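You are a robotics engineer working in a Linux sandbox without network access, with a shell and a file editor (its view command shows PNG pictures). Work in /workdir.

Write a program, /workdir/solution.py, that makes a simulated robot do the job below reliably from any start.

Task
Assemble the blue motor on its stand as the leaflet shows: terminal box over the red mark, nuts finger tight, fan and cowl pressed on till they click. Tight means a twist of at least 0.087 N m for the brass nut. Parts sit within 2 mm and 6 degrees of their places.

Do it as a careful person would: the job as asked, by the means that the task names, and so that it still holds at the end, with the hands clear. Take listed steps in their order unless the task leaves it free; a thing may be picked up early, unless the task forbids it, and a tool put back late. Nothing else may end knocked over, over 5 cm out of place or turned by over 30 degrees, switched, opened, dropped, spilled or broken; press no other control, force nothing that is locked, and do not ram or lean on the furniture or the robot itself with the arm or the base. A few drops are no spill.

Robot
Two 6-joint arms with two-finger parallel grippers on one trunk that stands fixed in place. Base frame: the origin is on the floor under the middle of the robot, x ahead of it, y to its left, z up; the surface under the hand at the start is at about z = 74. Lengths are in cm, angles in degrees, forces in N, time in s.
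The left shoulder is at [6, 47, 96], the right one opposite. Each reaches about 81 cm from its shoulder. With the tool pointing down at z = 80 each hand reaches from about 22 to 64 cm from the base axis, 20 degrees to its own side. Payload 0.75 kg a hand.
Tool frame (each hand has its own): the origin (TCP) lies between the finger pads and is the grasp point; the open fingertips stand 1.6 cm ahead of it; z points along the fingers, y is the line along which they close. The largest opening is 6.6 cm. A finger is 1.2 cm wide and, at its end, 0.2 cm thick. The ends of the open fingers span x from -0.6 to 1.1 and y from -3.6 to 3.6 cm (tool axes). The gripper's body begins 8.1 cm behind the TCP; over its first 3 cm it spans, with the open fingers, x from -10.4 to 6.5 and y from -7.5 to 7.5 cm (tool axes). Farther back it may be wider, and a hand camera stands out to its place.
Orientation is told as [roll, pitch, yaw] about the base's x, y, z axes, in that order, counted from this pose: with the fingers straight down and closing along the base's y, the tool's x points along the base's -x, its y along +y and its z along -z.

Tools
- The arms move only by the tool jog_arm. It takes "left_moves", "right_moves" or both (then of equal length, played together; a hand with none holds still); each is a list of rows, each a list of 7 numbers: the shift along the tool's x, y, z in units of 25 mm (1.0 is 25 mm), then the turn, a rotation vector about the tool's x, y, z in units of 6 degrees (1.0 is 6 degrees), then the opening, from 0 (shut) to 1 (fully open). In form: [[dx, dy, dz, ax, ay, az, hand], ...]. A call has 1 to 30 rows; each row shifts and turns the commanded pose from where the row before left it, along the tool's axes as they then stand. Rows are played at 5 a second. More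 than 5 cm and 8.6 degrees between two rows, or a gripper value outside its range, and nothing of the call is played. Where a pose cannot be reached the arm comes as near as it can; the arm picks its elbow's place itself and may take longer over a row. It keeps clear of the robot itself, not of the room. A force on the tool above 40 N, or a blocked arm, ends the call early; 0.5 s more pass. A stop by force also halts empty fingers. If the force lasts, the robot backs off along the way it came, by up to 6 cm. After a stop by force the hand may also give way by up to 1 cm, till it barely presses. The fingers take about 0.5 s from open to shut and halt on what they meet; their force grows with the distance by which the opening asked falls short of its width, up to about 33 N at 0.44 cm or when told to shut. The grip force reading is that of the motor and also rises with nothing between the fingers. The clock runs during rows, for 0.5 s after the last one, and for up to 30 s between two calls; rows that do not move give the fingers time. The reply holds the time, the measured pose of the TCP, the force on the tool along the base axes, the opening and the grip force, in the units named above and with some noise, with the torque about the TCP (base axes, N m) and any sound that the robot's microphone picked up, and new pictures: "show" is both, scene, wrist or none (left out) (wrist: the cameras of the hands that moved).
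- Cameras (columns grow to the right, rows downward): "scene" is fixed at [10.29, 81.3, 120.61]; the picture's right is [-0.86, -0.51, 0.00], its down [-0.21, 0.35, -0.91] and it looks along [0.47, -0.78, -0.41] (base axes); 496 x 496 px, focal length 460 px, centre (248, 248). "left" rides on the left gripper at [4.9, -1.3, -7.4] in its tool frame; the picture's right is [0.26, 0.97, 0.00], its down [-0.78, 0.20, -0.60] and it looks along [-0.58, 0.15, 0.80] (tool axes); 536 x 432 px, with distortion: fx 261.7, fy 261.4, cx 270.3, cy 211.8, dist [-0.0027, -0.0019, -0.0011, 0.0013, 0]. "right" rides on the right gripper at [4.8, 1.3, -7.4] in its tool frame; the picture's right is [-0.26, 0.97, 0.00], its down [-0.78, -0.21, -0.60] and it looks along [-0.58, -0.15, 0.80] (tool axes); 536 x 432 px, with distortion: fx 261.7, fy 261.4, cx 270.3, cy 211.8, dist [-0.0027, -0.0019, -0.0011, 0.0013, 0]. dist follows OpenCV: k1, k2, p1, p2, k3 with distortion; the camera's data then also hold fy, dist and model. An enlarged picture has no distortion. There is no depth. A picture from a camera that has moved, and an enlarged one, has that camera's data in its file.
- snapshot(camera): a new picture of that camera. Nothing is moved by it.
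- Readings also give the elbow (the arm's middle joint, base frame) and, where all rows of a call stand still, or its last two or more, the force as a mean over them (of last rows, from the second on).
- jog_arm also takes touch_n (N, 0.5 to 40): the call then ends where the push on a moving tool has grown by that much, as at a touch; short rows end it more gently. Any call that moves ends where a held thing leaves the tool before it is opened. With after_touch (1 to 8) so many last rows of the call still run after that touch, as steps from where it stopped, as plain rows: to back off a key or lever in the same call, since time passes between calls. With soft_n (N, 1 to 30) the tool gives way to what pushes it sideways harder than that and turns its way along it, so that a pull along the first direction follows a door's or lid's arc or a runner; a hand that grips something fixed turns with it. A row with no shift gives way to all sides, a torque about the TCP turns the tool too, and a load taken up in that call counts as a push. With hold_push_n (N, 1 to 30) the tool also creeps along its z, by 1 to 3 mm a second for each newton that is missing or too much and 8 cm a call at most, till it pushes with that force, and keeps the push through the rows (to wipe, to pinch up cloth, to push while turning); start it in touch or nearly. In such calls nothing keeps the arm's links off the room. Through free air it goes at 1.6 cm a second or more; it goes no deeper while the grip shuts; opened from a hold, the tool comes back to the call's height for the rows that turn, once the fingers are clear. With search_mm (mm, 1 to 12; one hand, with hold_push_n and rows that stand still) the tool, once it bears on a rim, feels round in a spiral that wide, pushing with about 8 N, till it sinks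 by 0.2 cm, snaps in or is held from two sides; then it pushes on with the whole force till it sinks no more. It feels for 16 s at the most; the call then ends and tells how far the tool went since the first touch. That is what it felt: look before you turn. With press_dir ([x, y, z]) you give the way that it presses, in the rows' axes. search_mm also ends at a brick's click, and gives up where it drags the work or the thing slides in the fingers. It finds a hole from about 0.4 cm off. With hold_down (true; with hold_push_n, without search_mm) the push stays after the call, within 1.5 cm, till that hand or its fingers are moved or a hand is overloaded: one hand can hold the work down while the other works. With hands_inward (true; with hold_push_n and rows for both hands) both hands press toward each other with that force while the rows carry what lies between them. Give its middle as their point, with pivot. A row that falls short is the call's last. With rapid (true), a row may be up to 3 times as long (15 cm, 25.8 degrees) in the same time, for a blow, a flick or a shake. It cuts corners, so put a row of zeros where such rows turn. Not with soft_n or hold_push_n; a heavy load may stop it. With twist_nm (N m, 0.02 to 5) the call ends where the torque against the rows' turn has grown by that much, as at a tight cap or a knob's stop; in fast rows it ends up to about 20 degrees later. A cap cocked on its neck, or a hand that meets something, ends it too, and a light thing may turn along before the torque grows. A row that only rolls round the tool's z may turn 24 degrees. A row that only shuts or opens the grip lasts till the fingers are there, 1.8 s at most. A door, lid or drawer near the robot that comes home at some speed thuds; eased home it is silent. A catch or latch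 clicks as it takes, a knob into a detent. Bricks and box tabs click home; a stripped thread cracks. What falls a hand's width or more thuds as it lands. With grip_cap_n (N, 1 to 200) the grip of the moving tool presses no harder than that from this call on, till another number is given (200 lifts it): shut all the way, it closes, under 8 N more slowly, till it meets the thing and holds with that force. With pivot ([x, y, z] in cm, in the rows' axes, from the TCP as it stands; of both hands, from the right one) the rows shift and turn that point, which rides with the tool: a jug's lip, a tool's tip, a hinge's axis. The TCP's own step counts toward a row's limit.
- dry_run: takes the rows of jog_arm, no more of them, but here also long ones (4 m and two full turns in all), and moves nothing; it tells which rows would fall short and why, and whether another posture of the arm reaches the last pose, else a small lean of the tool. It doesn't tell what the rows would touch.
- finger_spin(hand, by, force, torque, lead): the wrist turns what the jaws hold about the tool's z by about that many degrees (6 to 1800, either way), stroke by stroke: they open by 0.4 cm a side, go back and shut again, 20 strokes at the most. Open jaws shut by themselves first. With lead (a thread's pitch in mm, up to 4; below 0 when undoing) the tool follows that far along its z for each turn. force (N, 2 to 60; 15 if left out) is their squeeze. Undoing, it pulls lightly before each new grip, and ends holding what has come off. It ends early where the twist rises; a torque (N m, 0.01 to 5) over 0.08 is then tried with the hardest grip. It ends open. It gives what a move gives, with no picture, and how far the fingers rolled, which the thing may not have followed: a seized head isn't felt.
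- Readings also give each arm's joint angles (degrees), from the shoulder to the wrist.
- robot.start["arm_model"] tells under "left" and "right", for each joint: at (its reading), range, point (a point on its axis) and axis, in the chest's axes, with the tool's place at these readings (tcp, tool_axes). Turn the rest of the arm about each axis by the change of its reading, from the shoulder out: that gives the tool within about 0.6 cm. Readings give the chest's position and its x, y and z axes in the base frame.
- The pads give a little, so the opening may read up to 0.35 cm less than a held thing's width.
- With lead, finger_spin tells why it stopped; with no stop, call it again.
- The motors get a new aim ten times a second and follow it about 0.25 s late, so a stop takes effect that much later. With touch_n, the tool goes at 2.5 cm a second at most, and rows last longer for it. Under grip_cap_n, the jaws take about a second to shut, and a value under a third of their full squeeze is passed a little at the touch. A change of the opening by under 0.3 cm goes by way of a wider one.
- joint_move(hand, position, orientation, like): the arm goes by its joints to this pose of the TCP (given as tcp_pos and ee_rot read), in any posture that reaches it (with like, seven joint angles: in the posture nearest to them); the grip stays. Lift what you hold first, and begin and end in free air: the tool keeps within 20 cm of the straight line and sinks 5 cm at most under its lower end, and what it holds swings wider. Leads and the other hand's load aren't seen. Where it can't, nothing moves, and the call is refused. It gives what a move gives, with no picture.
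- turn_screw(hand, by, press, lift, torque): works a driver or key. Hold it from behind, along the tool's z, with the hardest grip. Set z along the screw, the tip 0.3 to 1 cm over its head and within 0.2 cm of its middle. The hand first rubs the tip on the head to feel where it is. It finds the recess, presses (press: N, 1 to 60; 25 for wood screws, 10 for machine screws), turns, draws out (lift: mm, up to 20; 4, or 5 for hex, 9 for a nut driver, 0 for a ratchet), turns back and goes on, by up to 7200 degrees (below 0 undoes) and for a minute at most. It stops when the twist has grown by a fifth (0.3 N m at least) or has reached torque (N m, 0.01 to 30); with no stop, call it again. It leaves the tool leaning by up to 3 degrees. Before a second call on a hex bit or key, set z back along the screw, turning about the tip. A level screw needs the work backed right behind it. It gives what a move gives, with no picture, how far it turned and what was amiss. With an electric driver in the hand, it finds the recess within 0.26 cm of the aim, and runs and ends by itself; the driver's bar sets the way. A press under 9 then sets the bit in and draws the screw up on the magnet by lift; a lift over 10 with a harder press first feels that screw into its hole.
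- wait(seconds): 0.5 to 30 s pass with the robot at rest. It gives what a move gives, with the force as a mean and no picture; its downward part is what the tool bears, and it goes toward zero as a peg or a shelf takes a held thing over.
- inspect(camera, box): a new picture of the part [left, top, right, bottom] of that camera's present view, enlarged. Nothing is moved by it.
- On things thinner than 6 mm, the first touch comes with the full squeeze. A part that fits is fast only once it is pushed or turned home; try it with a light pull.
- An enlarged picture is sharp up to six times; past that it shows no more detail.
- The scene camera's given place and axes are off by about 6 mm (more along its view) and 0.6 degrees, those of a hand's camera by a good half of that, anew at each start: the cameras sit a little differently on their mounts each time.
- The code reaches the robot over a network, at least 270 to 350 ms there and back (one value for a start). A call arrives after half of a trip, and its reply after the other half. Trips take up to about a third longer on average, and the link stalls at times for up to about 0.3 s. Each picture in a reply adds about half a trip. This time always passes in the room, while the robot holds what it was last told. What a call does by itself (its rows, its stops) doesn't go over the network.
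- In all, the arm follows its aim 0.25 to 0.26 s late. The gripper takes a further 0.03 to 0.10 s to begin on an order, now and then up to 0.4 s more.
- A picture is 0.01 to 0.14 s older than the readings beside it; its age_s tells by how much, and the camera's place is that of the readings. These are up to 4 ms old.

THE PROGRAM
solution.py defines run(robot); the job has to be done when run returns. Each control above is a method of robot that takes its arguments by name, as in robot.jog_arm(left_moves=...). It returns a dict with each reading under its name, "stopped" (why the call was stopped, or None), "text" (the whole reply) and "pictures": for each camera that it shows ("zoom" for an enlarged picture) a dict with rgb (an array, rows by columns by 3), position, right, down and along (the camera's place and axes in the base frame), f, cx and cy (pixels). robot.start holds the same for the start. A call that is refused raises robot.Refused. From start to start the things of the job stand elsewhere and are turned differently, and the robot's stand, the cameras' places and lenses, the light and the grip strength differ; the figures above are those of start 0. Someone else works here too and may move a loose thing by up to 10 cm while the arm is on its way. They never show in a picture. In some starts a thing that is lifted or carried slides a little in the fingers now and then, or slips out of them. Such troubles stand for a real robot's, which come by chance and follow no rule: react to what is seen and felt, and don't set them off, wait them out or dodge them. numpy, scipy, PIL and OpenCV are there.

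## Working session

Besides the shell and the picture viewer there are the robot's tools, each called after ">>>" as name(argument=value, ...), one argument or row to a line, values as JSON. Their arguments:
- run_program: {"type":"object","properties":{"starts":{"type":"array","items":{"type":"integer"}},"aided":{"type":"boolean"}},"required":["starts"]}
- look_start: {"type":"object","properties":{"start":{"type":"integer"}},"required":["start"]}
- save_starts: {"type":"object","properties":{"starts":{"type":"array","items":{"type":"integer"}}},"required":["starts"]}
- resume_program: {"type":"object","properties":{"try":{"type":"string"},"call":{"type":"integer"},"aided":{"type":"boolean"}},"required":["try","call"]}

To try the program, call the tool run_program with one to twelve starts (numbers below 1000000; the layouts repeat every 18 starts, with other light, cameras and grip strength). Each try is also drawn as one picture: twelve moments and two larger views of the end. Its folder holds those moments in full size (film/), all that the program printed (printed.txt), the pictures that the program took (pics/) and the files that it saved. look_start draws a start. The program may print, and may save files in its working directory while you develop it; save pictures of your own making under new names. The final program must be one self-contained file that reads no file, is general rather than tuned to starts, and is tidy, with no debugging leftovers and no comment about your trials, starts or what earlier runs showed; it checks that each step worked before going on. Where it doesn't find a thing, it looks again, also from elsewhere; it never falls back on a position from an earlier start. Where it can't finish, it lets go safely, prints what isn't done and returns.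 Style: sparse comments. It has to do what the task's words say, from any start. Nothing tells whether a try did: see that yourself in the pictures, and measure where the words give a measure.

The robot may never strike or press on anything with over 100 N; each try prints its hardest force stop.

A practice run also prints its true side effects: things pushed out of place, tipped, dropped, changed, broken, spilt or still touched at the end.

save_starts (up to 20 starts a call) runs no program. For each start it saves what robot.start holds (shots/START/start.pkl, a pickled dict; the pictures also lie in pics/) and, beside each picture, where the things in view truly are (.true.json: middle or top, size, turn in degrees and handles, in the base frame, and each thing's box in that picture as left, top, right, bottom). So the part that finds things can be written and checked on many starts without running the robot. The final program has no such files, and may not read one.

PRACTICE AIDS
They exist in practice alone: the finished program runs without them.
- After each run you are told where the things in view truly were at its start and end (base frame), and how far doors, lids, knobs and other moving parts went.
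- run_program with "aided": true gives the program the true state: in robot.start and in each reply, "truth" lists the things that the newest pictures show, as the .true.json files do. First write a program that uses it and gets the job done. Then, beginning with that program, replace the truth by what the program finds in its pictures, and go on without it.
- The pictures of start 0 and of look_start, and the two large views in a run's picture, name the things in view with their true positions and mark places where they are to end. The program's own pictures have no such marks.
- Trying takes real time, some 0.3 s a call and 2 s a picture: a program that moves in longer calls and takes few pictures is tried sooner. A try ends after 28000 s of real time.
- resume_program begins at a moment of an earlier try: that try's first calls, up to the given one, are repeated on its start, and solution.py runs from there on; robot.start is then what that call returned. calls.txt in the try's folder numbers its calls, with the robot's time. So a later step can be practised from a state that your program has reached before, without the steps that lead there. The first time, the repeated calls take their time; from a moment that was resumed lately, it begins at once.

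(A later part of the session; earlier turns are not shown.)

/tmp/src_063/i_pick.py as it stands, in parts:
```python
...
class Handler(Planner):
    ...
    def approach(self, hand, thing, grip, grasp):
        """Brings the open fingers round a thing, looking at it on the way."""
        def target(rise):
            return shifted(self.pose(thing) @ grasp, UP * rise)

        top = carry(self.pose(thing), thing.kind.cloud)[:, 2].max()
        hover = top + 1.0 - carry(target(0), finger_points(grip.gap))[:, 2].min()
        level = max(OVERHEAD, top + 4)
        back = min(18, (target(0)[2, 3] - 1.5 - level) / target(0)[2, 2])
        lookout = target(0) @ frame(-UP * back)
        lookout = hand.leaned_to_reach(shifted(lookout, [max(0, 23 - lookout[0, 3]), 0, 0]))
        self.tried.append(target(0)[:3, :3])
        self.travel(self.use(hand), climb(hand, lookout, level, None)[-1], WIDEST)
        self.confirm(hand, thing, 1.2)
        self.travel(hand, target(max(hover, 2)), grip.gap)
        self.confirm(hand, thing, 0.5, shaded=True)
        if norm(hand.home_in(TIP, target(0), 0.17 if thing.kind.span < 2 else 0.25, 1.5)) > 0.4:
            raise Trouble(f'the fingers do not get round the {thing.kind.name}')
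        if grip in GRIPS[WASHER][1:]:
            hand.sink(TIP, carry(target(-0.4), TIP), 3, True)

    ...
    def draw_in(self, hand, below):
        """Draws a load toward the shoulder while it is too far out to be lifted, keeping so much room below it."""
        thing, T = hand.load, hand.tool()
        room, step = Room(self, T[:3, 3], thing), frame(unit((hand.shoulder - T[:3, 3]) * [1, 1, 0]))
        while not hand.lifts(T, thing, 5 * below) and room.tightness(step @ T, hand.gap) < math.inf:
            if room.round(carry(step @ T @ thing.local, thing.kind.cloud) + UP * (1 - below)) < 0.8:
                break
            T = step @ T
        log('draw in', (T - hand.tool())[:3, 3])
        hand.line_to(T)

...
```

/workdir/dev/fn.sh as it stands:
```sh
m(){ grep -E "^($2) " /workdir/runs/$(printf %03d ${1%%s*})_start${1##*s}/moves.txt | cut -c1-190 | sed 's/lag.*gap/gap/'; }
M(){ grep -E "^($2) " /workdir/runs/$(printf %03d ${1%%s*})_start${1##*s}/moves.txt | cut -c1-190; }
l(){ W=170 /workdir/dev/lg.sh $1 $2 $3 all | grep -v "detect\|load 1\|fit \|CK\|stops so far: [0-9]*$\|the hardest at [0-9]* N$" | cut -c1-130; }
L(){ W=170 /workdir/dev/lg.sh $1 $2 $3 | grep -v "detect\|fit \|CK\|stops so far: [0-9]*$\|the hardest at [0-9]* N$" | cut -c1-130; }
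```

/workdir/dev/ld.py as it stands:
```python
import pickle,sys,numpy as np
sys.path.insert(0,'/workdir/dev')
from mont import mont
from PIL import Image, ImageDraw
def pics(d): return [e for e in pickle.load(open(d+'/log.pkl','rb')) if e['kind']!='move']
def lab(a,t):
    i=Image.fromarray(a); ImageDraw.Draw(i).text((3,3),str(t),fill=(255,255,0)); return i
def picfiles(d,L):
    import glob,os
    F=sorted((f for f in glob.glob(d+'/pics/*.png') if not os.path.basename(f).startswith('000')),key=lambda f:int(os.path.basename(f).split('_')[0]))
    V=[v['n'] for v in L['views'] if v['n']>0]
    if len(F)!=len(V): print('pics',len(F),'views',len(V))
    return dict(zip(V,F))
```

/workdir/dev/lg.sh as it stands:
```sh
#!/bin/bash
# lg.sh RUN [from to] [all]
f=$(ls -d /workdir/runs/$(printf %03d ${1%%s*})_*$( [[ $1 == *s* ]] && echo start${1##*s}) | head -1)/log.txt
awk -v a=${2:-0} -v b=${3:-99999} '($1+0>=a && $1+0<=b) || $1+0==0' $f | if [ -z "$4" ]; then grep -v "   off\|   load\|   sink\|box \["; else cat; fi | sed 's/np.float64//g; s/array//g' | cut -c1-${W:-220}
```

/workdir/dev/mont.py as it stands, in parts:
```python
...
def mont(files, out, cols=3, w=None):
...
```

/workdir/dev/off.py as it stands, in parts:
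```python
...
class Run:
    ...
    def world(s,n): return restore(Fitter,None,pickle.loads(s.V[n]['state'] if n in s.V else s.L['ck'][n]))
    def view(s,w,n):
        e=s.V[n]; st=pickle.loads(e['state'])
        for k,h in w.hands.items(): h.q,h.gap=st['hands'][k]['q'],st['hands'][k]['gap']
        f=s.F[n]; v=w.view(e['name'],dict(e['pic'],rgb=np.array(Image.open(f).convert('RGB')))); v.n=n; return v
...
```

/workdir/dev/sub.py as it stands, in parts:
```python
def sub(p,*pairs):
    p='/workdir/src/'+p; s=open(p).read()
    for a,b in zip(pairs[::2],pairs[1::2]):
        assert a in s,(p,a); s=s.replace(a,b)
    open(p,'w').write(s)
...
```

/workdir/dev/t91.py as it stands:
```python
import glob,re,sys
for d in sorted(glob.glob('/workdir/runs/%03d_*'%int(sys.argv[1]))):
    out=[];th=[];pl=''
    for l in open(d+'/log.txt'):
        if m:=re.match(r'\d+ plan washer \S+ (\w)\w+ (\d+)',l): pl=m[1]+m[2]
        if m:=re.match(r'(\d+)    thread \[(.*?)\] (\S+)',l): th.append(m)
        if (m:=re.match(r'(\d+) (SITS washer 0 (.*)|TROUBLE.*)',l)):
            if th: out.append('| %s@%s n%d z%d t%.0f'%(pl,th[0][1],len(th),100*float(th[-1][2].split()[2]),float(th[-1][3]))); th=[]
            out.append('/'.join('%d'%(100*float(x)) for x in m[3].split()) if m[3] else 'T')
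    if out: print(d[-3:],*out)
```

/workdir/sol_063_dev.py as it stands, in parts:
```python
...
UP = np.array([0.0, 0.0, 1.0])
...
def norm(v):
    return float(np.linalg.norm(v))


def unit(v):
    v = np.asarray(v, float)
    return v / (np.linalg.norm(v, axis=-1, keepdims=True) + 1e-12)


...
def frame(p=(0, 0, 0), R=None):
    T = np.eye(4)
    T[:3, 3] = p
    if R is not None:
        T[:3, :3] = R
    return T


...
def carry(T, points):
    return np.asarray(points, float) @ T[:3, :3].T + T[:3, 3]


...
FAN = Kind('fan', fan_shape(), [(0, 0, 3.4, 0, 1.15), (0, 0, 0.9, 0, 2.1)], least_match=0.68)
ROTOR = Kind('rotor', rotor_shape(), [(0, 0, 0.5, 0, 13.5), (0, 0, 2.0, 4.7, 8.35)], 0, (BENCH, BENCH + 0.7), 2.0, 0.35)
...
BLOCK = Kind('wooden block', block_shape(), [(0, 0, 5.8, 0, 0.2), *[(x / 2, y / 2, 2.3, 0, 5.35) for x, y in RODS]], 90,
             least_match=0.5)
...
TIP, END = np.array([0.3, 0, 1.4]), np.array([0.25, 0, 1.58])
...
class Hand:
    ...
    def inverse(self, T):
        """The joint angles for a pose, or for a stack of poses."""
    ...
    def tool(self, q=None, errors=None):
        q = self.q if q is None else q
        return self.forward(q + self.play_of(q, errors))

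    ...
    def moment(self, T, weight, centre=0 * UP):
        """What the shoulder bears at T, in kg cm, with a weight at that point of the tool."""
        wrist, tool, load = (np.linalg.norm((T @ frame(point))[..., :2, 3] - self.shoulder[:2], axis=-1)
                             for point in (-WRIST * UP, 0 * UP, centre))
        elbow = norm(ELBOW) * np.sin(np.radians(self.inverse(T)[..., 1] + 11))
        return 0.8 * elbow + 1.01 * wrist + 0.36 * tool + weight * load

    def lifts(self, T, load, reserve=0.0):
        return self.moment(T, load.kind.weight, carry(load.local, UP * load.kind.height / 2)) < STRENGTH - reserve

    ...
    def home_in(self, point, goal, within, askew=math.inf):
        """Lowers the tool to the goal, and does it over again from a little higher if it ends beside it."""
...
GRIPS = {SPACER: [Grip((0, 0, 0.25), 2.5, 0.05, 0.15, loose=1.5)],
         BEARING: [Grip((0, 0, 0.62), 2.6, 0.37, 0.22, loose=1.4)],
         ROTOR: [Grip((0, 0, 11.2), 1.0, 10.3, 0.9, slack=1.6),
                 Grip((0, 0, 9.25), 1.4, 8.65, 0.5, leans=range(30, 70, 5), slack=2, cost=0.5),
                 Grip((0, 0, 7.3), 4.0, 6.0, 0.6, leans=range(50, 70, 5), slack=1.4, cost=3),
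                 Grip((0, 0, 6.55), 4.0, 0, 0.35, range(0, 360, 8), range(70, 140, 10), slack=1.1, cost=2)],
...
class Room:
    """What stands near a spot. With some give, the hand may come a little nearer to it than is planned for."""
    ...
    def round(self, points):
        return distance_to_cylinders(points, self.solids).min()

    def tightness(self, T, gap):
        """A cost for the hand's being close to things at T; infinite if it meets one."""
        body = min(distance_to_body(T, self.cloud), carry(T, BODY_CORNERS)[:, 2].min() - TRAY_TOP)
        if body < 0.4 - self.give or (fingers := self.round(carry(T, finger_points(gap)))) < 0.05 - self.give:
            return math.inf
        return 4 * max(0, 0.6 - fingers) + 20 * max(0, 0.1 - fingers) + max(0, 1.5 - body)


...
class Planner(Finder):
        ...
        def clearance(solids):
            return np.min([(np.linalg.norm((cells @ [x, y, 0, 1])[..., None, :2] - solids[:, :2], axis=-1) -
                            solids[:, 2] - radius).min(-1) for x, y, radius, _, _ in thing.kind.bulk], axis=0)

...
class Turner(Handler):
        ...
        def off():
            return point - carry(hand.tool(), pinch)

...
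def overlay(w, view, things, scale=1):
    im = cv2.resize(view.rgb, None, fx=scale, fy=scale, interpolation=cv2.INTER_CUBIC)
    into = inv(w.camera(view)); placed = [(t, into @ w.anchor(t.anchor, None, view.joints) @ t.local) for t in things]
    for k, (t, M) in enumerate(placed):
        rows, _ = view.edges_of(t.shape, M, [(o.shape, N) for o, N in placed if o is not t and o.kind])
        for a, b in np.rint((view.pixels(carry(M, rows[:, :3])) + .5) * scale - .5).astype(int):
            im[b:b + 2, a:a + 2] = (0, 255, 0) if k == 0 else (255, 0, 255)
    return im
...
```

```bash
cd /workdir; . dev/fn.sh; L 63s288 132 215 | cut -c1-150 | head -30; M 63s288 "16[0-9]|17[0-9]|18[0-9]" | cut -c1-130 | sed -n '1,24p'; L 62s252 134 200 | cut -c1-150 | head -12; M 62s252 "14[0-9]|15[0-5]" | cut -c1-130;  grep "^1[45][0-9]   fit" runs/063_start270/log.txt | cut -c1-150 | head -12; cat > /tmp/q.py <<'E'
exec(open('/workdir/dev/off.py').read())
ims=[]
for name,lo,hi in (('063_start270',147,178),('063_start288',133,166)):
  R=Run(name)
  for n in [n for n in R.V if lo<n<hi][:6]:
    w=R.world(n); v=R.view(w,n)
    ims.append(lab(overlay(w,v,[t for t in w.things if t.kind in (ROTOR,FAN,BLOCK)]),n))
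mont(ims[:12],'/tmp/a.png',4,380)
E
python /tmp/q.py
```

```text
146 FOUND rotor [71.76 21.28 76.  ] 0.58
146 plan rotor 30.05 left 60.00 [ 0.   0.  -3.4]
153 FOUND rotor [72.98 28.93 75.84] 0.74
153 TROUBLE the rotor is no longer where it was
154 plan rotor 44.73 left 90.00 [40.92  6.17 76.  ]
165 gap 3.94 for 4.00
165 draw in [0. 0. 0.]
167 draw in [-6.91  1.13  0.  ]
169 taken [-0.11  0.02  0.05 -0.35  0.41  0.16] [10.5 -2.  -8.5]
169 bring 90
182 plan rotor 12.44 left 55.00 [ 0.   0.  -3.4]
194 gap 1.35 for 1.40
196 taken [-0.02  0.02 -0.01  0.29  0.16  0.25] [ 4.5 -4.6 -9.3]
196 bring 180
160 l rows 16 tcp [71.94 36.17 78.54] lag [-0.01 -0.36 -0.19 -0.5  -0.48  0.42] q [ 11.  55.  64. -17.  23. 115.] gap 5.10 F [-0. 
161 l rows 7 tcp [71.91 36.2  77.21] lag [ 0.12 -0.34 -0.81 -0.57 -0.47  0.49] q [ 11.  57.  63. -18.  23. 116.] gap 5.10 F [-9.  
162 l rows 4 tcp [72.15 36.14 77.08] lag [ 0.15 -0.03 -1.01 -0.46 -0.32  0.43] q [ 11.  57.  62. -18.  23. 116.] gap 5.10 F [-12. 
163 l rows 3 tcp [72.34 36.1  77.06] lag [ 0.16 -0.04 -0.55 -0.45 -0.57  0.55] q [ 11.  58.  62. -18.  23. 116.] gap 5.13 F [-16. 
164 l rows 3 tcp [72.39 36.08 77.04] lag [ 0.18 -0.23  0.27 -0.39 -0.67  0.51] q [ 11.  57.  62. -19.  22. 117.] gap 5.08 F [-0. -
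165 l rows 1 tcp [72.37 36.04 76.95] lag [ 0.17 -0.19 -0.19  0.04  0.13  0.07] q [ 11.  57.  63. -19.  21. 117.] gap 3.94 F [ 1. -
166 l rows 2 tcp [72.44 36.03 76.94] lag [-0.06 -0.7  -0.24  0.14  0.22  0.08] q [ 11.  57.  63. -20.  21. 117.] gap 3.94 F [ 5. -
167 l rows 12 tcp [72.08 36.2  81.51] lag [-0.05 -2.84 -1.03  0.61  0.12 -0.81] q [ 11.  52.  64. -16.  25. 114.] gap 3.94 F [ 9. 
168 l rows 15 tcp [65.07 37.55 81.48] lag [ 0.08 -2.57 -0.44  0.28 -0.3  -0.44] q [ 11.  39.  89. -32.  14. 130.] gap 3.94 F [10. 
172 l rows 80 tcp [39.77  6.5  79.5 ] lag [ 0.01 -0.44 -0.51 -0.8  -0.04  0.2 ] q [  62.   40.   94.  -56.   42. -166.] gap 3.94 F
174 l rows 5 tcp [39.73  6.51 78.77] lag [-0.25 -0.51 -0.85 -0.94 -0.3   0.34] q [  62.   41.   93.  -56.   42. -166.] gap 3.94 F 
175 l rows 3 tcp [39.94  6.4  78.46] lag [-0.29 -0.59 -0.84 -0.97 -0.2   0.22] q [  62.   41.   92.  -56.   42. -166.] gap 3.94 F 
176 l rows 3 tcp [39.95  6.39 78.03] lag [-0.26 -0.53 -0.9  -0.87 -0.17  0.41] q [  62.   42.   92.  -57.   42. -165.] gap 3.94 F 
177 l rows 3 tcp [39.96  6.38 77.63] lag [-0.23 -0.39 -0.89 -0.99 -0.26  0.53] q [  62.   42.   92.  -57.   42. -165.] gap 3.94 F 
178 l rows 3 tcp [39.98  6.41 77.03] lag [-0.14 -0.44 -0.93 -0.99 -0.13  0.53] q [  62.   43.   92.  -58.   41. -164.] gap 3.94 F 
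179 l rows 3 tcp [40.08  6.27 76.86] lag [-0.11 -0.3  -0.77 -0.78 -0.19  0.45] q [  62.   44.   92.  -59.   41. -163.] gap 3.94 F 
180 l rows 3 tcp [40.12  6.24 76.85] lag [-0.06 -0.08 -0.77 -0.82 -0.28  0.5 ] q [  62.   44.   92.  -59.   41. -163.] gap 3.94 F 
181 l rows 1 tcp [40.22  6.25 76.94] lag [ 0.07  0.03 -0.76 -0.93 -0.21  0.55] q [  62.   44.   92.  -59.   41. -163.] gap 4.62 F 
182 l rows 7 tcp [40.18  6.14 79.48] lag [ 0.04 -2.1   0.28 -0.31 -0.06 -0.07] q [  62.   40.   92.  -55.   43. -167.] gap 4.62 F 
183 l rows 9 tcp [39.92  6.01 97.77] lag [-0.15 -1.73 -1.21 -0.03  0.33 -0.08] q [  62.   23.   83.  -39.   61. -167.] gap 4.62 F 
187 l rows 42 tcp [40.99 19.76 92.12] lag [-0.19 -0.17  0.03  0.42 -0.22 -0.2 ] q [ 24.  13. 108.  43.  51.  88.] gap 6.59 F [ 1. 
189 l rows 12 tcp [41.48  9.01 80.2 ] lag [ 0.03 -0.31 -0.1   0.14 -0.09  0.04] q [37. 35. 98. 52. 36. 86.] gap 3.40 F [ 1. -0.  2
153 FOUND rotor [72.98 28.97 75.87] 0.77
153 plan rotor 44.33 left 90.00 [40.79  6.18 76.  ]
166 gap 3.92 for 4.00
166 draw in [0. 0. 0.]
168 draw in [-6.91  1.13  0.  ]
170 taken [-0.03  0.04  0.13 -1.08  0.45  0.19] [10.7 -3.  -9.4]
170 bring 9.63 90
184 plan rotor 12.47 left 55.00 [ 0.   0.  -3.4]
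196 gap 1.33 for 1.40
198 taken [-0.04  0.1   0.07 -0.4  -0.15  0.41] [ 7.1 -5.  -9. ]
198 bring 6.92 180
142 l rows 11 tcp [50.82  9.05 92.28] lag [ 0.03 -1.95 -0.84 -0.19  0.39  0.34] q [40. 47. 44.  1. 81.  0.] gap 6.61 F [ 13. -11. 
145 l rows 5 tcp [60.48 11.23 92.83] lag [ 0.12 -2.01  0.16 -0.07 -0.7   0.14] q [33. 46. 47.  0. 58.  0.] gap 6.61 F [12. -8.  0.
147 l rows 5 tcp [52.41 22.64 92.2 ] lag [-0.04 -2.08 -0.17  0.11  0.35  0.09] q [27. 37. 62.  1. 82.  0.] gap 6.61 F [11. -6.  0.
149 l rows 9 tcp [38.98  8.28 92.14] lag [ 0.02 -2.03 -0.25  0.09  0.23  0.22] q [49. 33. 68.  1. 79.  0.] gap 6.61 F [  8. -10.  
151 l rows 10 tcp [62.38 24.11 92.39] lag [ 0.24 -0.25 -1.2  -0.07 -0.01 -0.08] q [22. 45. 48.  0. 71.  1.] gap 6.61 F [-11.   5. 
154 l rows 18 tcp [60.54 36.14 93.94] lag [-0.01 -1.84  0.12 -1.07 -0.62  1.13] q [ 14.  20.  95. -18.  27. 117.] gap 6.61 F [ 9. 
141   fit left bearin 0.94/0.77 stand 0.71/0.21 d [-0.03  0.01  0.03 -0.03  0.15  0.01]
144   fit left bearin 0.97/0.93 stand 0.71/0.34 d [-0.02 -0.02  0.03 -0.07 -0.06 -0.01]
148   fit left rotor 0.58/0.92 d [ 0.41 -0.03 -0.11  0.11  0.01  0.14]
148   fit left rotor 0.74/0.89 d [ 0.44 -0.03 -0.05 -0.03  0.01  0.41]
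152   fit left rotor 0.77/0.98 d [ 0.06  0.   -0.06  0.04  0.   -0.1 ]
152   fit left rotor 0.62/0.96 d [ 0.12  0.01 -0.07  0.1   0.   -0.2 ]
154   fit left rotor 0.78/0.85 d [-0.16  0.12 -0.1  -0.1  -0.   -0.11]
154   fit left rotor 0.66/0.84 d [-0.13  0.13 -0.11  0.09 -0.   -0.05]
```

View /tmp/a.png

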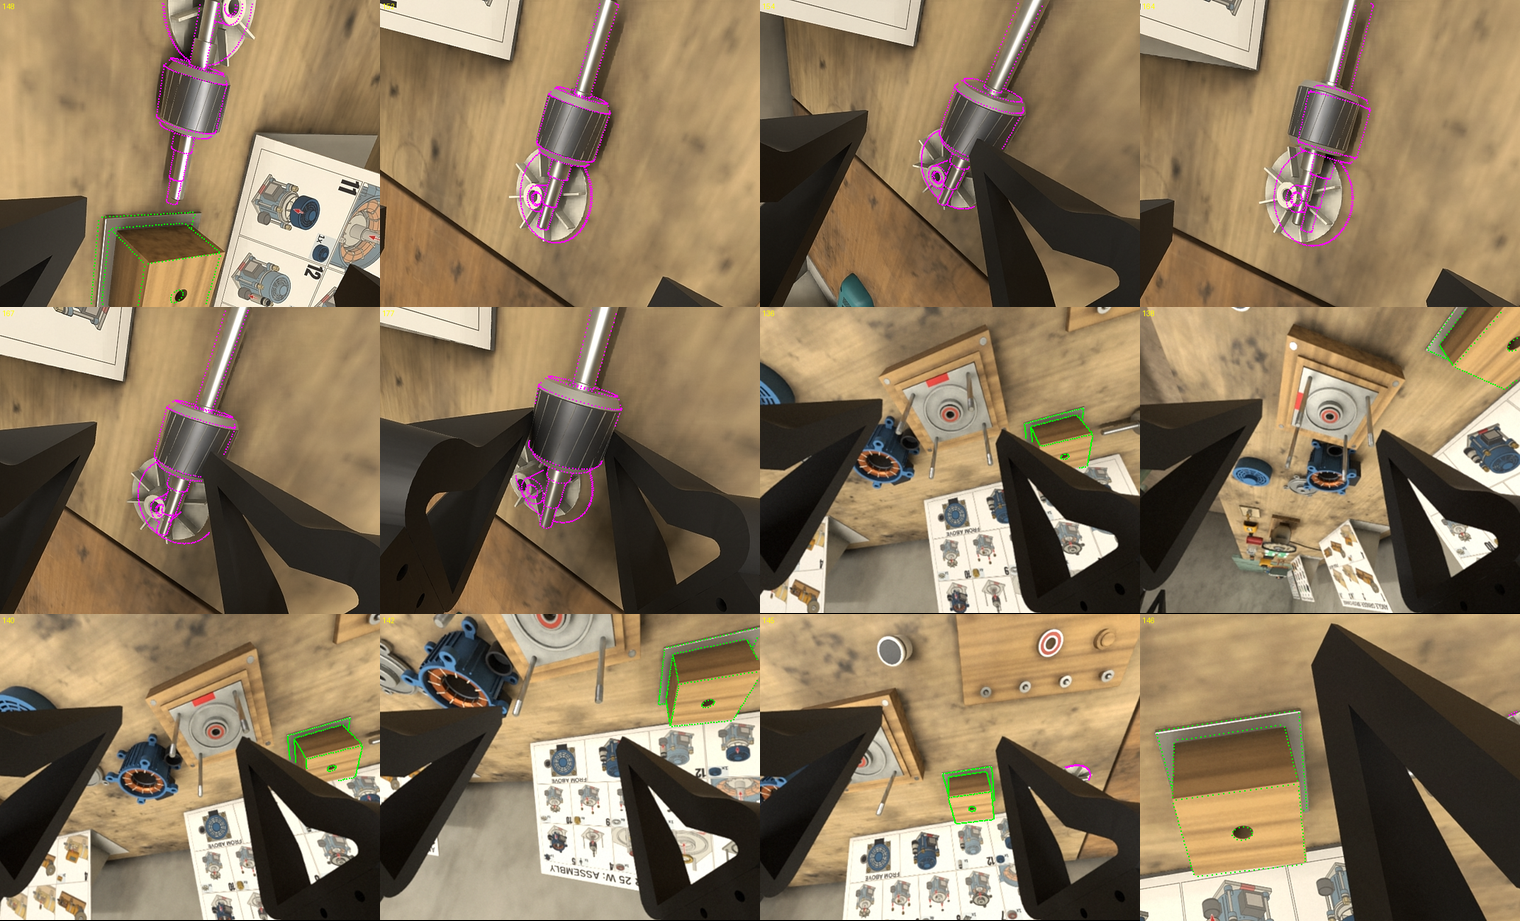

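```bash
cd /workdir; python - <<'E'
exec(open('/workdir/dev/sub.py').read())
sub('i_pick.py','''        thing, T = hand.load, hand.tool()
        room, step = Room(self, T[:3, 3], thing), frame(unit((hand.shoulder - T[:3, 3]) * [1, 1, 0]))
        while not hand.lifts(T, thing, 5 * below) and room.tightness(step @ T, hand.gap) < math.inf:
            if room.round(carry(step @ T @ thing.local, thing.kind.cloud) + UP * (1 - below)) < 0.8:
                break
''','''        def clearance(pose):
            return room.round(carry(pose @ thing.local, thing.kind.cloud) + UP * (1 - below))

        thing, T = hand.load, hand.tool()
        room, step = Room(self, T[:3, 3], thing), frame(unit((hand.shoulder - T[:3, 3]) * [1, 1, 0]))
        while not hand.lifts(T, thing, 5 * below) and room.tightness(step @ T, hand.gap) < math.inf:
            if clearance(step @ T) < min(0.8, clearance(T)):
                break
''',
'''        if norm(hand.home_in(TIP, target(0), 0.17 if thing.kind.span < 2 else 0.25, 1.5)) > 0.4:
''','''        off = hand.home_in(TIP, target(0), 0.17 if thing.kind.span < 2 else 0.25, 1.5)
        if norm(off) > (0.6 if grip is GRIPS[ROTOR][-1] else 0.4):
''')
E
cat > /tmp/q.py <<'E'
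exec(open('/workdir/dev/off.py').read())
R=Run('063_start270'); w=R.world(177); h=w.hands['left']; t=h.load; T=h.tool()
room=Room(w,T[:3,3],t); step=frame(unit((h.shoulder-T[:3,3])*[1,1,0]))
for i in range(9):
    print(i,T[:3,3].round(1),round(float(h.moment(T,.35)),1),room.tightness(T,h.gap),round(room.round(carry(T@t.local,t.kind.cloud)+UP),2),h.inverse(T).round()); T=step@T
E
python /tmp/q.py; python build.py dev/x31.py 63s270 149; cat dev/x31.py
```

```text
0 [72.2 36.2 77. ] 127.1 0 0.04 [ 8. 59. 56. 12. 31. 87.]
1 [71.2 36.4 77. ] 125.0 0 0.17 [ 7. 57. 61. 12. 28. 86.]
2 [70.2 36.5 77. ] 122.9 0 0.6 [ 7. 55. 65. 13. 26. 85.]
3 [69.2 36.7 77. ] 120.9 0 0.9 [ 7. 53. 69. 15. 24. 84.]
4 [68.3 36.8 77. ] 118.8 0 1.3 [ 7. 51. 73. 16. 22. 82.]
5 [67.3 37.  77. ] 116.7 0 1.3 [ 7. 49. 77. 17. 21. 81.]
6 [66.3 37.2 77. ] 114.6 0 1.3 [ 7. 48. 80. 19. 19. 79.]
7 [65.3 37.3 77. ] 112.6 0 1.3 [ 7. 46. 83. 21. 17. 77.]
8 [64.3 37.5 77. ] 110.5 0 1.3 [ 7. 45. 87. 23. 16. 75.]
2378 lines
def experiment(robot, w):
    del STEPS[w.done + 1:]
    try: w.finish()
    finally: w.leave()
```

>>> resume_program(
  try="063_start270",
  call=149,
  aided=true,
)

```text
start 270: the program ran to its end; ended at 442 s after 79 calls; force stops 0; side effects: none; picture: runs/064_start270/film.png
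truly, at the start (base frame, cm): rotor middle [72.8, 35.4, 76.0], turned 0.0 degrees; spacer ring middle [52.2, 39.9, 75.9], turned -94.0 degrees; ball bearing middle [51.4, 33.9, 75.4], turned -94.0 degrees; ball bearing middle [50.9, 28.0, 75.4], turned -94.0 degrees; stator middle [64.6, -4.9, 77.3], turned 96.0 degrees; end shield middle [61.3, -21.4, 75.1], turned -104.0 degrees; run capacitor middle [48.5, 17.4, 76.6], turned 70.0 degrees; tie rod washer middle [56.1, 40.8, 76.0], turned -94.0 degrees; tie rod washer middle [55.7, 36.0, 76.0], turned -94.0 degrees; tie rod washer middle [55.4, 31.2, 76.0], turned -94.0 degrees; tie rod washer middle [55.0, 26.4, 76.0], turned -94.0 degrees; cooling fan middle [74.3, 40.5, 75.0], turned -65.0 degrees; fan cowl middle [48.4, -18.2, 76.1], turned -112.0 degrees; brass nut middle [48.2, 39.7, 75.5], turned -107.0 degrees; brass nut middle [46.3, 25.4, 75.5], turned 108.0 degrees; brass nut middle [47.1, 33.3, 75.5], turned 111.0 degrees
truly, at the end (base frame, cm): rotor middle [59.5, 8.0, 81.5], turned -34.0 degrees; spacer ring middle [59.5, 8.0, 78.3], turned -166.0 degrees; ball bearing middle [51.4, 33.9, 75.4], turned -94.0 degrees; ball bearing middle [59.5, 8.0, 78.9], turned -120.0 degrees; stator middle [64.6, -4.9, 77.3], turned 96.0 degrees; end shield middle [61.3, -21.4, 75.1], turned -104.0 degrees; run capacitor middle [48.5, 17.4, 76.6], turned 70.0 degrees; tie rod washer middle [56.1, 40.8, 76.0], turned -94.0 degrees; tie rod washer middle [55.7, 36.0, 76.0], turned -94.0 degrees; tie rod washer middle [55.4, 31.2, 76.0], turned -94.0 degrees; tie rod washer middle [55.0, 26.4, 76.0], turned -94.0 degrees; cooling fan middle [74.7, 40.5, 75.0], turned -65.0 degrees; fan cowl middle [48.4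, -18.2, 76.1], turned -112.0 degrees; brass nut middle [48.2, 39.7, 75.5], turned -107.0 degrees; brass nut middle [46.3, 25.4, 75.5], turned 108.0 degrees; brass nut middle [47.1, 33.3, 75.5], turned 111.0 degrees
```

```bash
cd /workdir; . dev/fn.sh; L 64s270 149 200 | cut -c1-150 | head -12; M 64s270 "15[5-9]|16[0-9]" | cut -c1-130; echo; L 63s288 500 690 | grep -v "SITS\|bring" | cut -c1-130 | head -40; python dev/t91.py 63 | cut -c1-170
```

```text
149 plan rotor 43.78 left 90.00 [40.89  6.11 76.  ]
164 gap 3.88 for 4.00
164 draw in [-2.96  0.49  0.  ]
166 draw in [-2.96  0.48  0.  ]
168 taken [-0.11  0.01  0.99 -0.38  0.3  -0.03] [10.6 -2.6 -9.6]
168 bring 90
182 plan rotor 12.43 left 55.00 [ 0.   0.  -3.4]
194 gap 1.32 for 1.40
196 taken [-0.24 -0.02  0.28  0.62 -1.28  0.2 ] [  5.5  -4.5 -10.1]
196 bring 180
155 l rows 17 tcp [72.07 36.12 78.44] lag [ 0.03 -0.53 -0.13 -1.03 -0.23  1.08] q [ 11.  54.  68. -27.  17. 124.] gap 5.10 F [-3. 
156 l rows 7 tcp [72.06 36.17 77.28] lag [ 0.17 -0.44 -0.78 -0.82 -0.16  0.83] q [ 11.  56.  67. -27.  17. 125.] gap 5.10 F [-7.  
157 l rows 3 tcp [72.23 36.15 77.18] lag [ 0.25 -0.2  -0.89 -0.89 -0.13  0.97] q [ 11.  56.  66. -27.  17. 125.] gap 5.10 F [-9.  
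158 l rows 3 tcp [72.36 36.12 77.15] lag [ 0.33  0.02 -0.7  -1.22 -0.34  1.34] q [ 11.  56.  66. -28.  17. 125.] gap 5.08 F [-10. 
159 l rows 3 tcp [72.51 36.06 77.15] lag [ 0.4   0.06  0.01 -0.88 -0.09  1.17] q [ 11.  56.  66. -30.  16. 128.] gap 5.08 F [-3.  
160 l rows 4 tcp [72.54 36.18 77.92] lag [ 0.1  -2.69  0.4  -1.41 -0.16  1.3 ] q [ 11.  56.  66. -27.  17. 125.] gap 5.10 F [10. -
161 l rows 5 tcp [72.24 36.3  77.58] lag [ 0.31 -1.8   0.19 -1.71 -0.47  1.55] q [ 11.  55.  68. -31.  16. 129.] gap 5.10 F [ 8. -
162 l rows 4 tcp [72.43 36.08 77.74] lag [ 0.35 -0.56  0.16 -1.04 -0.12  0.9 ] q [ 12.  55.  68. -36.  14. 134.] gap 5.10 F [ 2. -
163 l rows 5 tcp [71.99 36.03 77.16] lag [ 0.28 -0.08 -0.56 -0.71 -0.18  0.9 ] q [ 12.  56.  68. -30.  16. 127.] gap 5.08 F [-7.  
164 l rows 1 tcp [72.2  36.01 77.35] lag [ 0.32 -0.16 -0.23 -0.47  0.08  0.67] q [ 12.  56.  67. -30.  16. 127.] gap 3.88 F [-4.  
165 l rows 7 tcp [69.29 36.69 77.39] lag [ 0.03 -2.95  0.01 -0.18 -0.61  0.19] q [ 12.  50.  78. -46.  11. 144.] gap 3.88 F [ 11. 
166 l rows 12 tcp [69.08 36.83 82.01] lag [-0.04 -2.95 -0.49  0.57  0.01 -0.66] q [ 12.  45.  79. -32.  15. 129.] gap 3.80 F [ 8. 
167 l rows 7 tcp [66.1  37.48 81.92] lag [ 0.09 -2.81 -0.01 -1.37 -0.52  1.54] q [ 11.  40.  89. -44.  12. 141.] gap 3.80 F [ 11. 

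501    thread [-0.01 -0.    0.83] 0.79 0.85 -0.31
503    thread [0.02 0.01 0.64] 0.71 0.86 1.30
505    thread [ 0.01 -0.    0.46] 0.72 0.90 2.50
509 plan washer 10.62 left 40.00 [-3.68  3.68  7.2 ]
519 gap 1.24 for 1.36
521 taken [-0.14  0.02 -0.07 -2.51 -0.88  7.49] [11.1 -0.9 -4.3]
533    thread [-0.13  0.12  0.81] 1.38 0.78 1.04
535    thread [-0.12  0.11  0.84] 1.34 0.78 0.31
537    thread [-0.04  0.01  0.76] 1.26 0.80 0.49
539    thread [ 0.11 -0.07  0.68] 0.51 0.78 0.70
541    thread [ 0.12 -0.08  0.64] 0.63 0.81 0.60
543    thread [ 0.23 -0.13  0.5 ] 0.40 0.76 -0.28
554    thread [-0.04  0.08  1.04] 0.88 0.92 0.44
556    thread [0.03 0.04 0.9 ] 0.68 0.90 1.40
558    thread [0.04 0.03 0.68] 0.70 0.90 1.80
560    thread [0.04 0.03 0.62] 0.78 0.87 0.80
562    thread [ 0.12 -0.03  0.57] 0.39 0.91 4.50
564    thread [ 0.15 -0.07  0.55] 0.41 0.89 4.75
566    thread [ 0.02 -0.04  0.54] 0.29 0.91 2.47
568    thread [-0.01 -0.04  0.54] 0.25 0.90 4.80
570    thread [-0.03 -0.07  0.55] 0.28 0.91 3.50
572    thread [-0.02 -0.08  0.54] 0.36 0.91 3.90
574    thread [ 0.01 -0.07  0.56] 0.48 0.92 2.40
576    thread [ 0.05 -0.08  0.55] 0.66 0.92 4.10
578    thread [ 0.07 -0.08  0.54] 0.77 0.91 4.50
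580    thread [ 0.08 -0.09  0.54] 0.93 0.91 3.95
582    thread [ 0.08 -0.08  0.54] 1.02 0.92 3.54
584    thread [ 0.06 -0.06  0.53] 0.97 0.91 2.28
588 TROUBLE a washer has slid off the tip and leans on its rod
589 plan washer 35.79 left 0.00 [42.62  3.13 74.  ]
601 gap 1.22 for 1.36
603 taken [ 0.04  0.    0.15  1.62 -9.34  0.64] [ 2.6 -0.2 -4.7]
613 plan washer 10.69 left 40.00 [-3.68  3.68  7.2 ]
623 gap 1.27 for 1.36
625 taken [-0.11 -0.   -0.11 -0.09 -0.19  0.12] [11.7 -1.5 -4.6]
648    thread [-0.12  0.03  1.22] 3.13 0.86 -1.71
650    thread [ 0.05 -0.1   1.68] 3.95 0.83 -0.22
652    thread [ 0.07 -0.11  1.69] 3.93 0.84 0.30
654    thread [ 0.03 -0.07  1.64] 3.83 0.83 -0.76
656    thread [ 0.02 -0.06  1.64] 3.86 0.84 0.80
237 | l16@322 n5 z41 t1 89/64/16 | l30@358 n6 z50 t1 89/42/38 | l4@394 n6 z46 t2 89/72/5 | l20@437 n9 z33 t2 87/67/21
239 | l8@368 n3 z51 t0 87/70/5 | l20@406 n7 z41 t2 91/65/12 | l0@451 n13 z33 t1 83/71/8 | l8@505 n5 z16 t1 88/74/8
241 T | l4@376 n2 z50 t1 83/68/10 | l20@404 n7 z22 t1 87/49/2 | l0@444 n4 z42 t1 87/60/4 | l4@479 n5 z22 t1 91/69/18
243 | l4@303 n14 z39 t1 81/63/6 | l20@364 n1 z50 t3 90/57/17 | l0@391 n6 z49 t1 84/56/6 | l8@440 n8 z42 t1 85/67/19
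247 | l8@383 n5 z48 t1 68/46/15 | l20@418 n8 z32 t2 76/47/4 | l0@465 n7 z47 t1 72/56/14 | l4@504 n10 z49 t3 71/61/19
250 | l8@376 n7 z41 t0 76/56/10 | l20@419 n8 z25 t1 84/57/15 | l0@484 n3 z43 t0 80/47/9 | l4@521 n2 z20 t1 83/66/8
253 | l4@348 n7 z33 t2 71/42/8 | l20@386 n4 z47 t1 78/59/13 | l0@424 n8 z38 t2 79/53/4 | l8@466 n4 z44 t2 85/56/14
255 | l16@333 n10 z46 t2 78/60/11 | l30@380 n8 z43 t1 83/47/12 | l4@429 n9 z44 t2 74/45/11 | l20@482 n6 z48 t0 82/57/34
262 | r25@302 n15 z44 t1 75/48/10 | l45@362 n10 z8 t24 85/46/38 | l12@415 n6 z40 t2 81/64/16 | l30@454 n8 z27 t0 83/50/19
266 | r20@323 n5 z46 t1 82/56/13 | r30@361 n4 z38 t1 80/41/28 | l12@400 n5 z45 t1 61/49/11 | l30@435 n7 z40 t0 75/42/10
270 T T T T T | l30@459 n4 z50 t1 88/40/7 | l40@498 n10 z33 t1 90/37/36 | l12@550 n5 z46 t1 90/71/1 | l25@590 n9 z45 t1 89/65/17
288 T T T | l30@497 n5 z46 t1 86/45/7 | l40@533 n22 z53 t1 49/84/6 T | l40@648 n16 z64 t4 84/36/32 | l12@714 n4 z45 t1 80/40/12 | l25@755 n6 z34 t12 83/54/13
```

```bash
cd /workdir; python - <<'E'
exec(open('/workdir/dev/sub.py').read())
sub('i_pick.py','''        off = hand.home_in(TIP, target(0), 0.17 if thing.kind.span < 2 else 0.25, 1.5)
        if norm(off) > (0.6 if grip is GRIPS[ROTOR][-1] else 0.4):
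''','''        if norm(hand.home_in(TIP, target(0), 0.17 if thing.kind.span < 2 else 0.25, 1.5)) > 0.4:
''')
E
python build.py dev/x31.py 63s270 149; . dev/fn.sh; l 64s270 154 164 | cut -c1-100;  L 63s288 656 690 | grep -v "bring" | cut -c1-130
```

```text
2377 lines
154    off [-0.27  0.09 -5.  ] [-0.24 -0.14  0.13] 1.80
155    off [ 0.16 -0.05 -1.68] [-0.04 -0.44  0.04] 3.20
156    off [ 0.18 -0.1  -0.51] [-0.13 -0.89 -0.15] 3.20
157    off [ 0.01 -0.11 -0.41] [-0.14 -0.75 -0.15] 5.90
158    off [-0.13 -0.1  -0.38] [-0.12 -0.57 -0.23] 7.90
159    off [-0.3  -0.07 -0.4 ] [-0.03  0.44 -0.14] 9.10
160    off [-0.3  -0.18 -1.17] [ 0.15  0.05 -0.17] -6.20
161    off [ 0.01 -0.27 -0.84] [ 0.19  0.46 -0.52] -3.50
162    off [-0.25 -0.08 -1.02] [ 0.49  2.06 -0.52] 1.80
163    off [ 0.23  0.05 -0.4 ] [-0.33 -0.27  0.26] 7.90
164 gap 3.88 for 4.00
164 draw in [-2.96  0.49  0.  ]
656    thread [ 0.02 -0.06  1.64] 3.86 0.84 0.80
658    thread [-0.04  0.02  1.39] 3.61 0.85 -0.30
660    thread [ 0.01 -0.04  1.41] 3.92 0.85 0.20
662    thread [ 0.02 -0.02  1.29] 3.95 0.82 0.00
664    thread [-0.02 -0.01  1.15] 3.97 0.83 0.60
666    thread [-0.02  0.01  0.95] 3.99 0.84 0.50
668    thread [-0.03  0.03  0.72] 4.06 0.87 0.10
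670    thread [0.02 0.01 0.75] 4.33 0.85 2.00
672    thread [0.04 0.   0.73] 4.46 0.84 0.90
674    thread [ 0.08 -0.03  0.69] 4.70 0.81 5.30
676    thread [ 0.08 -0.03  0.69] 4.69 0.81 4.80
678    thread [ 0.1  -0.02  0.64] 4.16 0.80 5.60
682 SITS washer 0 0.84 0.36 0.32
683 plan washer 3.10 left 12.00 [ 3.68 -3.68  7.2 ]
```

>>> resume_program(
  try="063_start270",
  call=149,
  aided=true,
)

```text
start 270: the program ran to its end; ended at 454 s after 88 calls; force stops 1, the hardest at 40 N; side effects: none; picture: runs/065_start270/film.png
truly, at the start (base frame, cm): rotor middle [72.8, 35.4, 76.0], turned 0.0 degrees; spacer ring middle [52.2, 39.9, 75.9], turned -94.0 degrees; ball bearing middle [51.4, 33.9, 75.4], turned -94.0 degrees; ball bearing middle [50.9, 28.0, 75.4], turned -94.0 degrees; stator middle [64.6, -4.9, 77.3], turned 96.0 degrees; end shield middle [61.3, -21.4, 75.1], turned -104.0 degrees; run capacitor middle [48.5, 17.4, 76.6], turned 70.0 degrees; tie rod washer middle [56.1, 40.8, 76.0], turned -94.0 degrees; tie rod washer middle [55.7, 36.0, 76.0], turned -94.0 degrees; tie rod washer middle [55.4, 31.2, 76.0], turned -94.0 degrees; tie rod washer middle [55.0, 26.4, 76.0], turned -94.0 degrees; cooling fan middle [74.3, 40.5, 75.0], turned -65.0 degrees; fan cowl middle [48.4, -18.2, 76.1], turned -112.0 degrees; brass nut middle [48.2, 39.7, 75.5], turned -107.0 degrees; brass nut middle [46.3, 25.4, 75.5], turned 108.0 degrees; brass nut middle [47.1, 33.3, 75.5], turned 111.0 degrees
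truly, at the end (base frame, cm): rotor middle [59.7, 7.9, 81.5], turned 8.0 degrees; ball bearing middle [51.4, 33.9, 75.4], turned -94.0 degrees; ball bearing middle [59.6, 7.9, 78.9], turned -139.0 degrees; stator middle [64.6, -4.9, 77.3], turned 96.0 degrees; end shield middle [61.3, -21.4, 75.1], turned -104.0 degrees; run capacitor middle [48.5, 17.4, 76.6], turned 70.0 degrees; tie rod washer middle [56.1, 40.8, 76.0], turned -94.0 degrees; tie rod washer middle [55.7, 36.0, 76.0], turned -94.0 degrees; tie rod washer middle [55.4, 31.2, 76.0], turned -94.0 degrees; cooling fan middle [74.9, 40.5, 75.0], turned -63.0 degrees; fan cowl middle [48.4, -18.2, 76.1], turned -112.0 degrees; brass nut middle [48.2, 39.7, 75.5], turned -107.0 degrees; brass nut middle [46.3, 25.4, 75.5], turned 108.0 degrees; brass nut middle [47.1, 33.3, 75.5], turned 111.0 degrees; brass nut middle [46.9, 30.0, 75.5], turned -94.0 degrees; new brush unit middle [46.5, -48.8, 75.6], turned -82.0 degrees
```

```bash
cd /workdir; . dev/fn.sh; L 65s270 149 210 | cut -c1-220 | head -70; diff -r src /tmp/src_063 | head -30
```

```text
149 plan rotor 43.78 left 90.00 [40.89  6.11 76.  ]
160 TROUBLE the fingers do not get round the rotor
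160 plan rotor 43.55 left 80.00 [40.89  6.11 76.  ]
177 gap 3.92 for 4.00
177 draw in [0. 0. 0.]
179   ! jog_arm stops so far: 1, the hardest at 40 N / stopped in row 10 (left hand): the force on the tool passed its limit at 40
179 draw in [-7.9   1.29  0.  ]
181 taken [-0.08  0.09  0.15 -0.7  -0.04  0.44] [10.7 -2.1 -5.2]
181 bring 150
191 plan rotor 13.17 left 55.00 [ 0.   0.  -3.4]
202 gap 1.34 for 1.40
204 taken [-0.32  0.04  0.24  0.01 -2.23  0.16] [ 3.8 -6.4 -9.3]
204 bring 195
diff -r src/i_pick.py /tmp/src_063/i_pick.py
73,75d72
<         def clearance(pose):
<             return room.round(carry(pose @ thing.local, thing.kind.cloud) + UP * (1 - below))
< 
79c76
<             if clearance(step @ T) < min(0.8, clearance(T)):
---
>             if room.round(carry(step @ T @ thing.local, thing.kind.cloud) + UP * (1 - below)) < 0.8:
```

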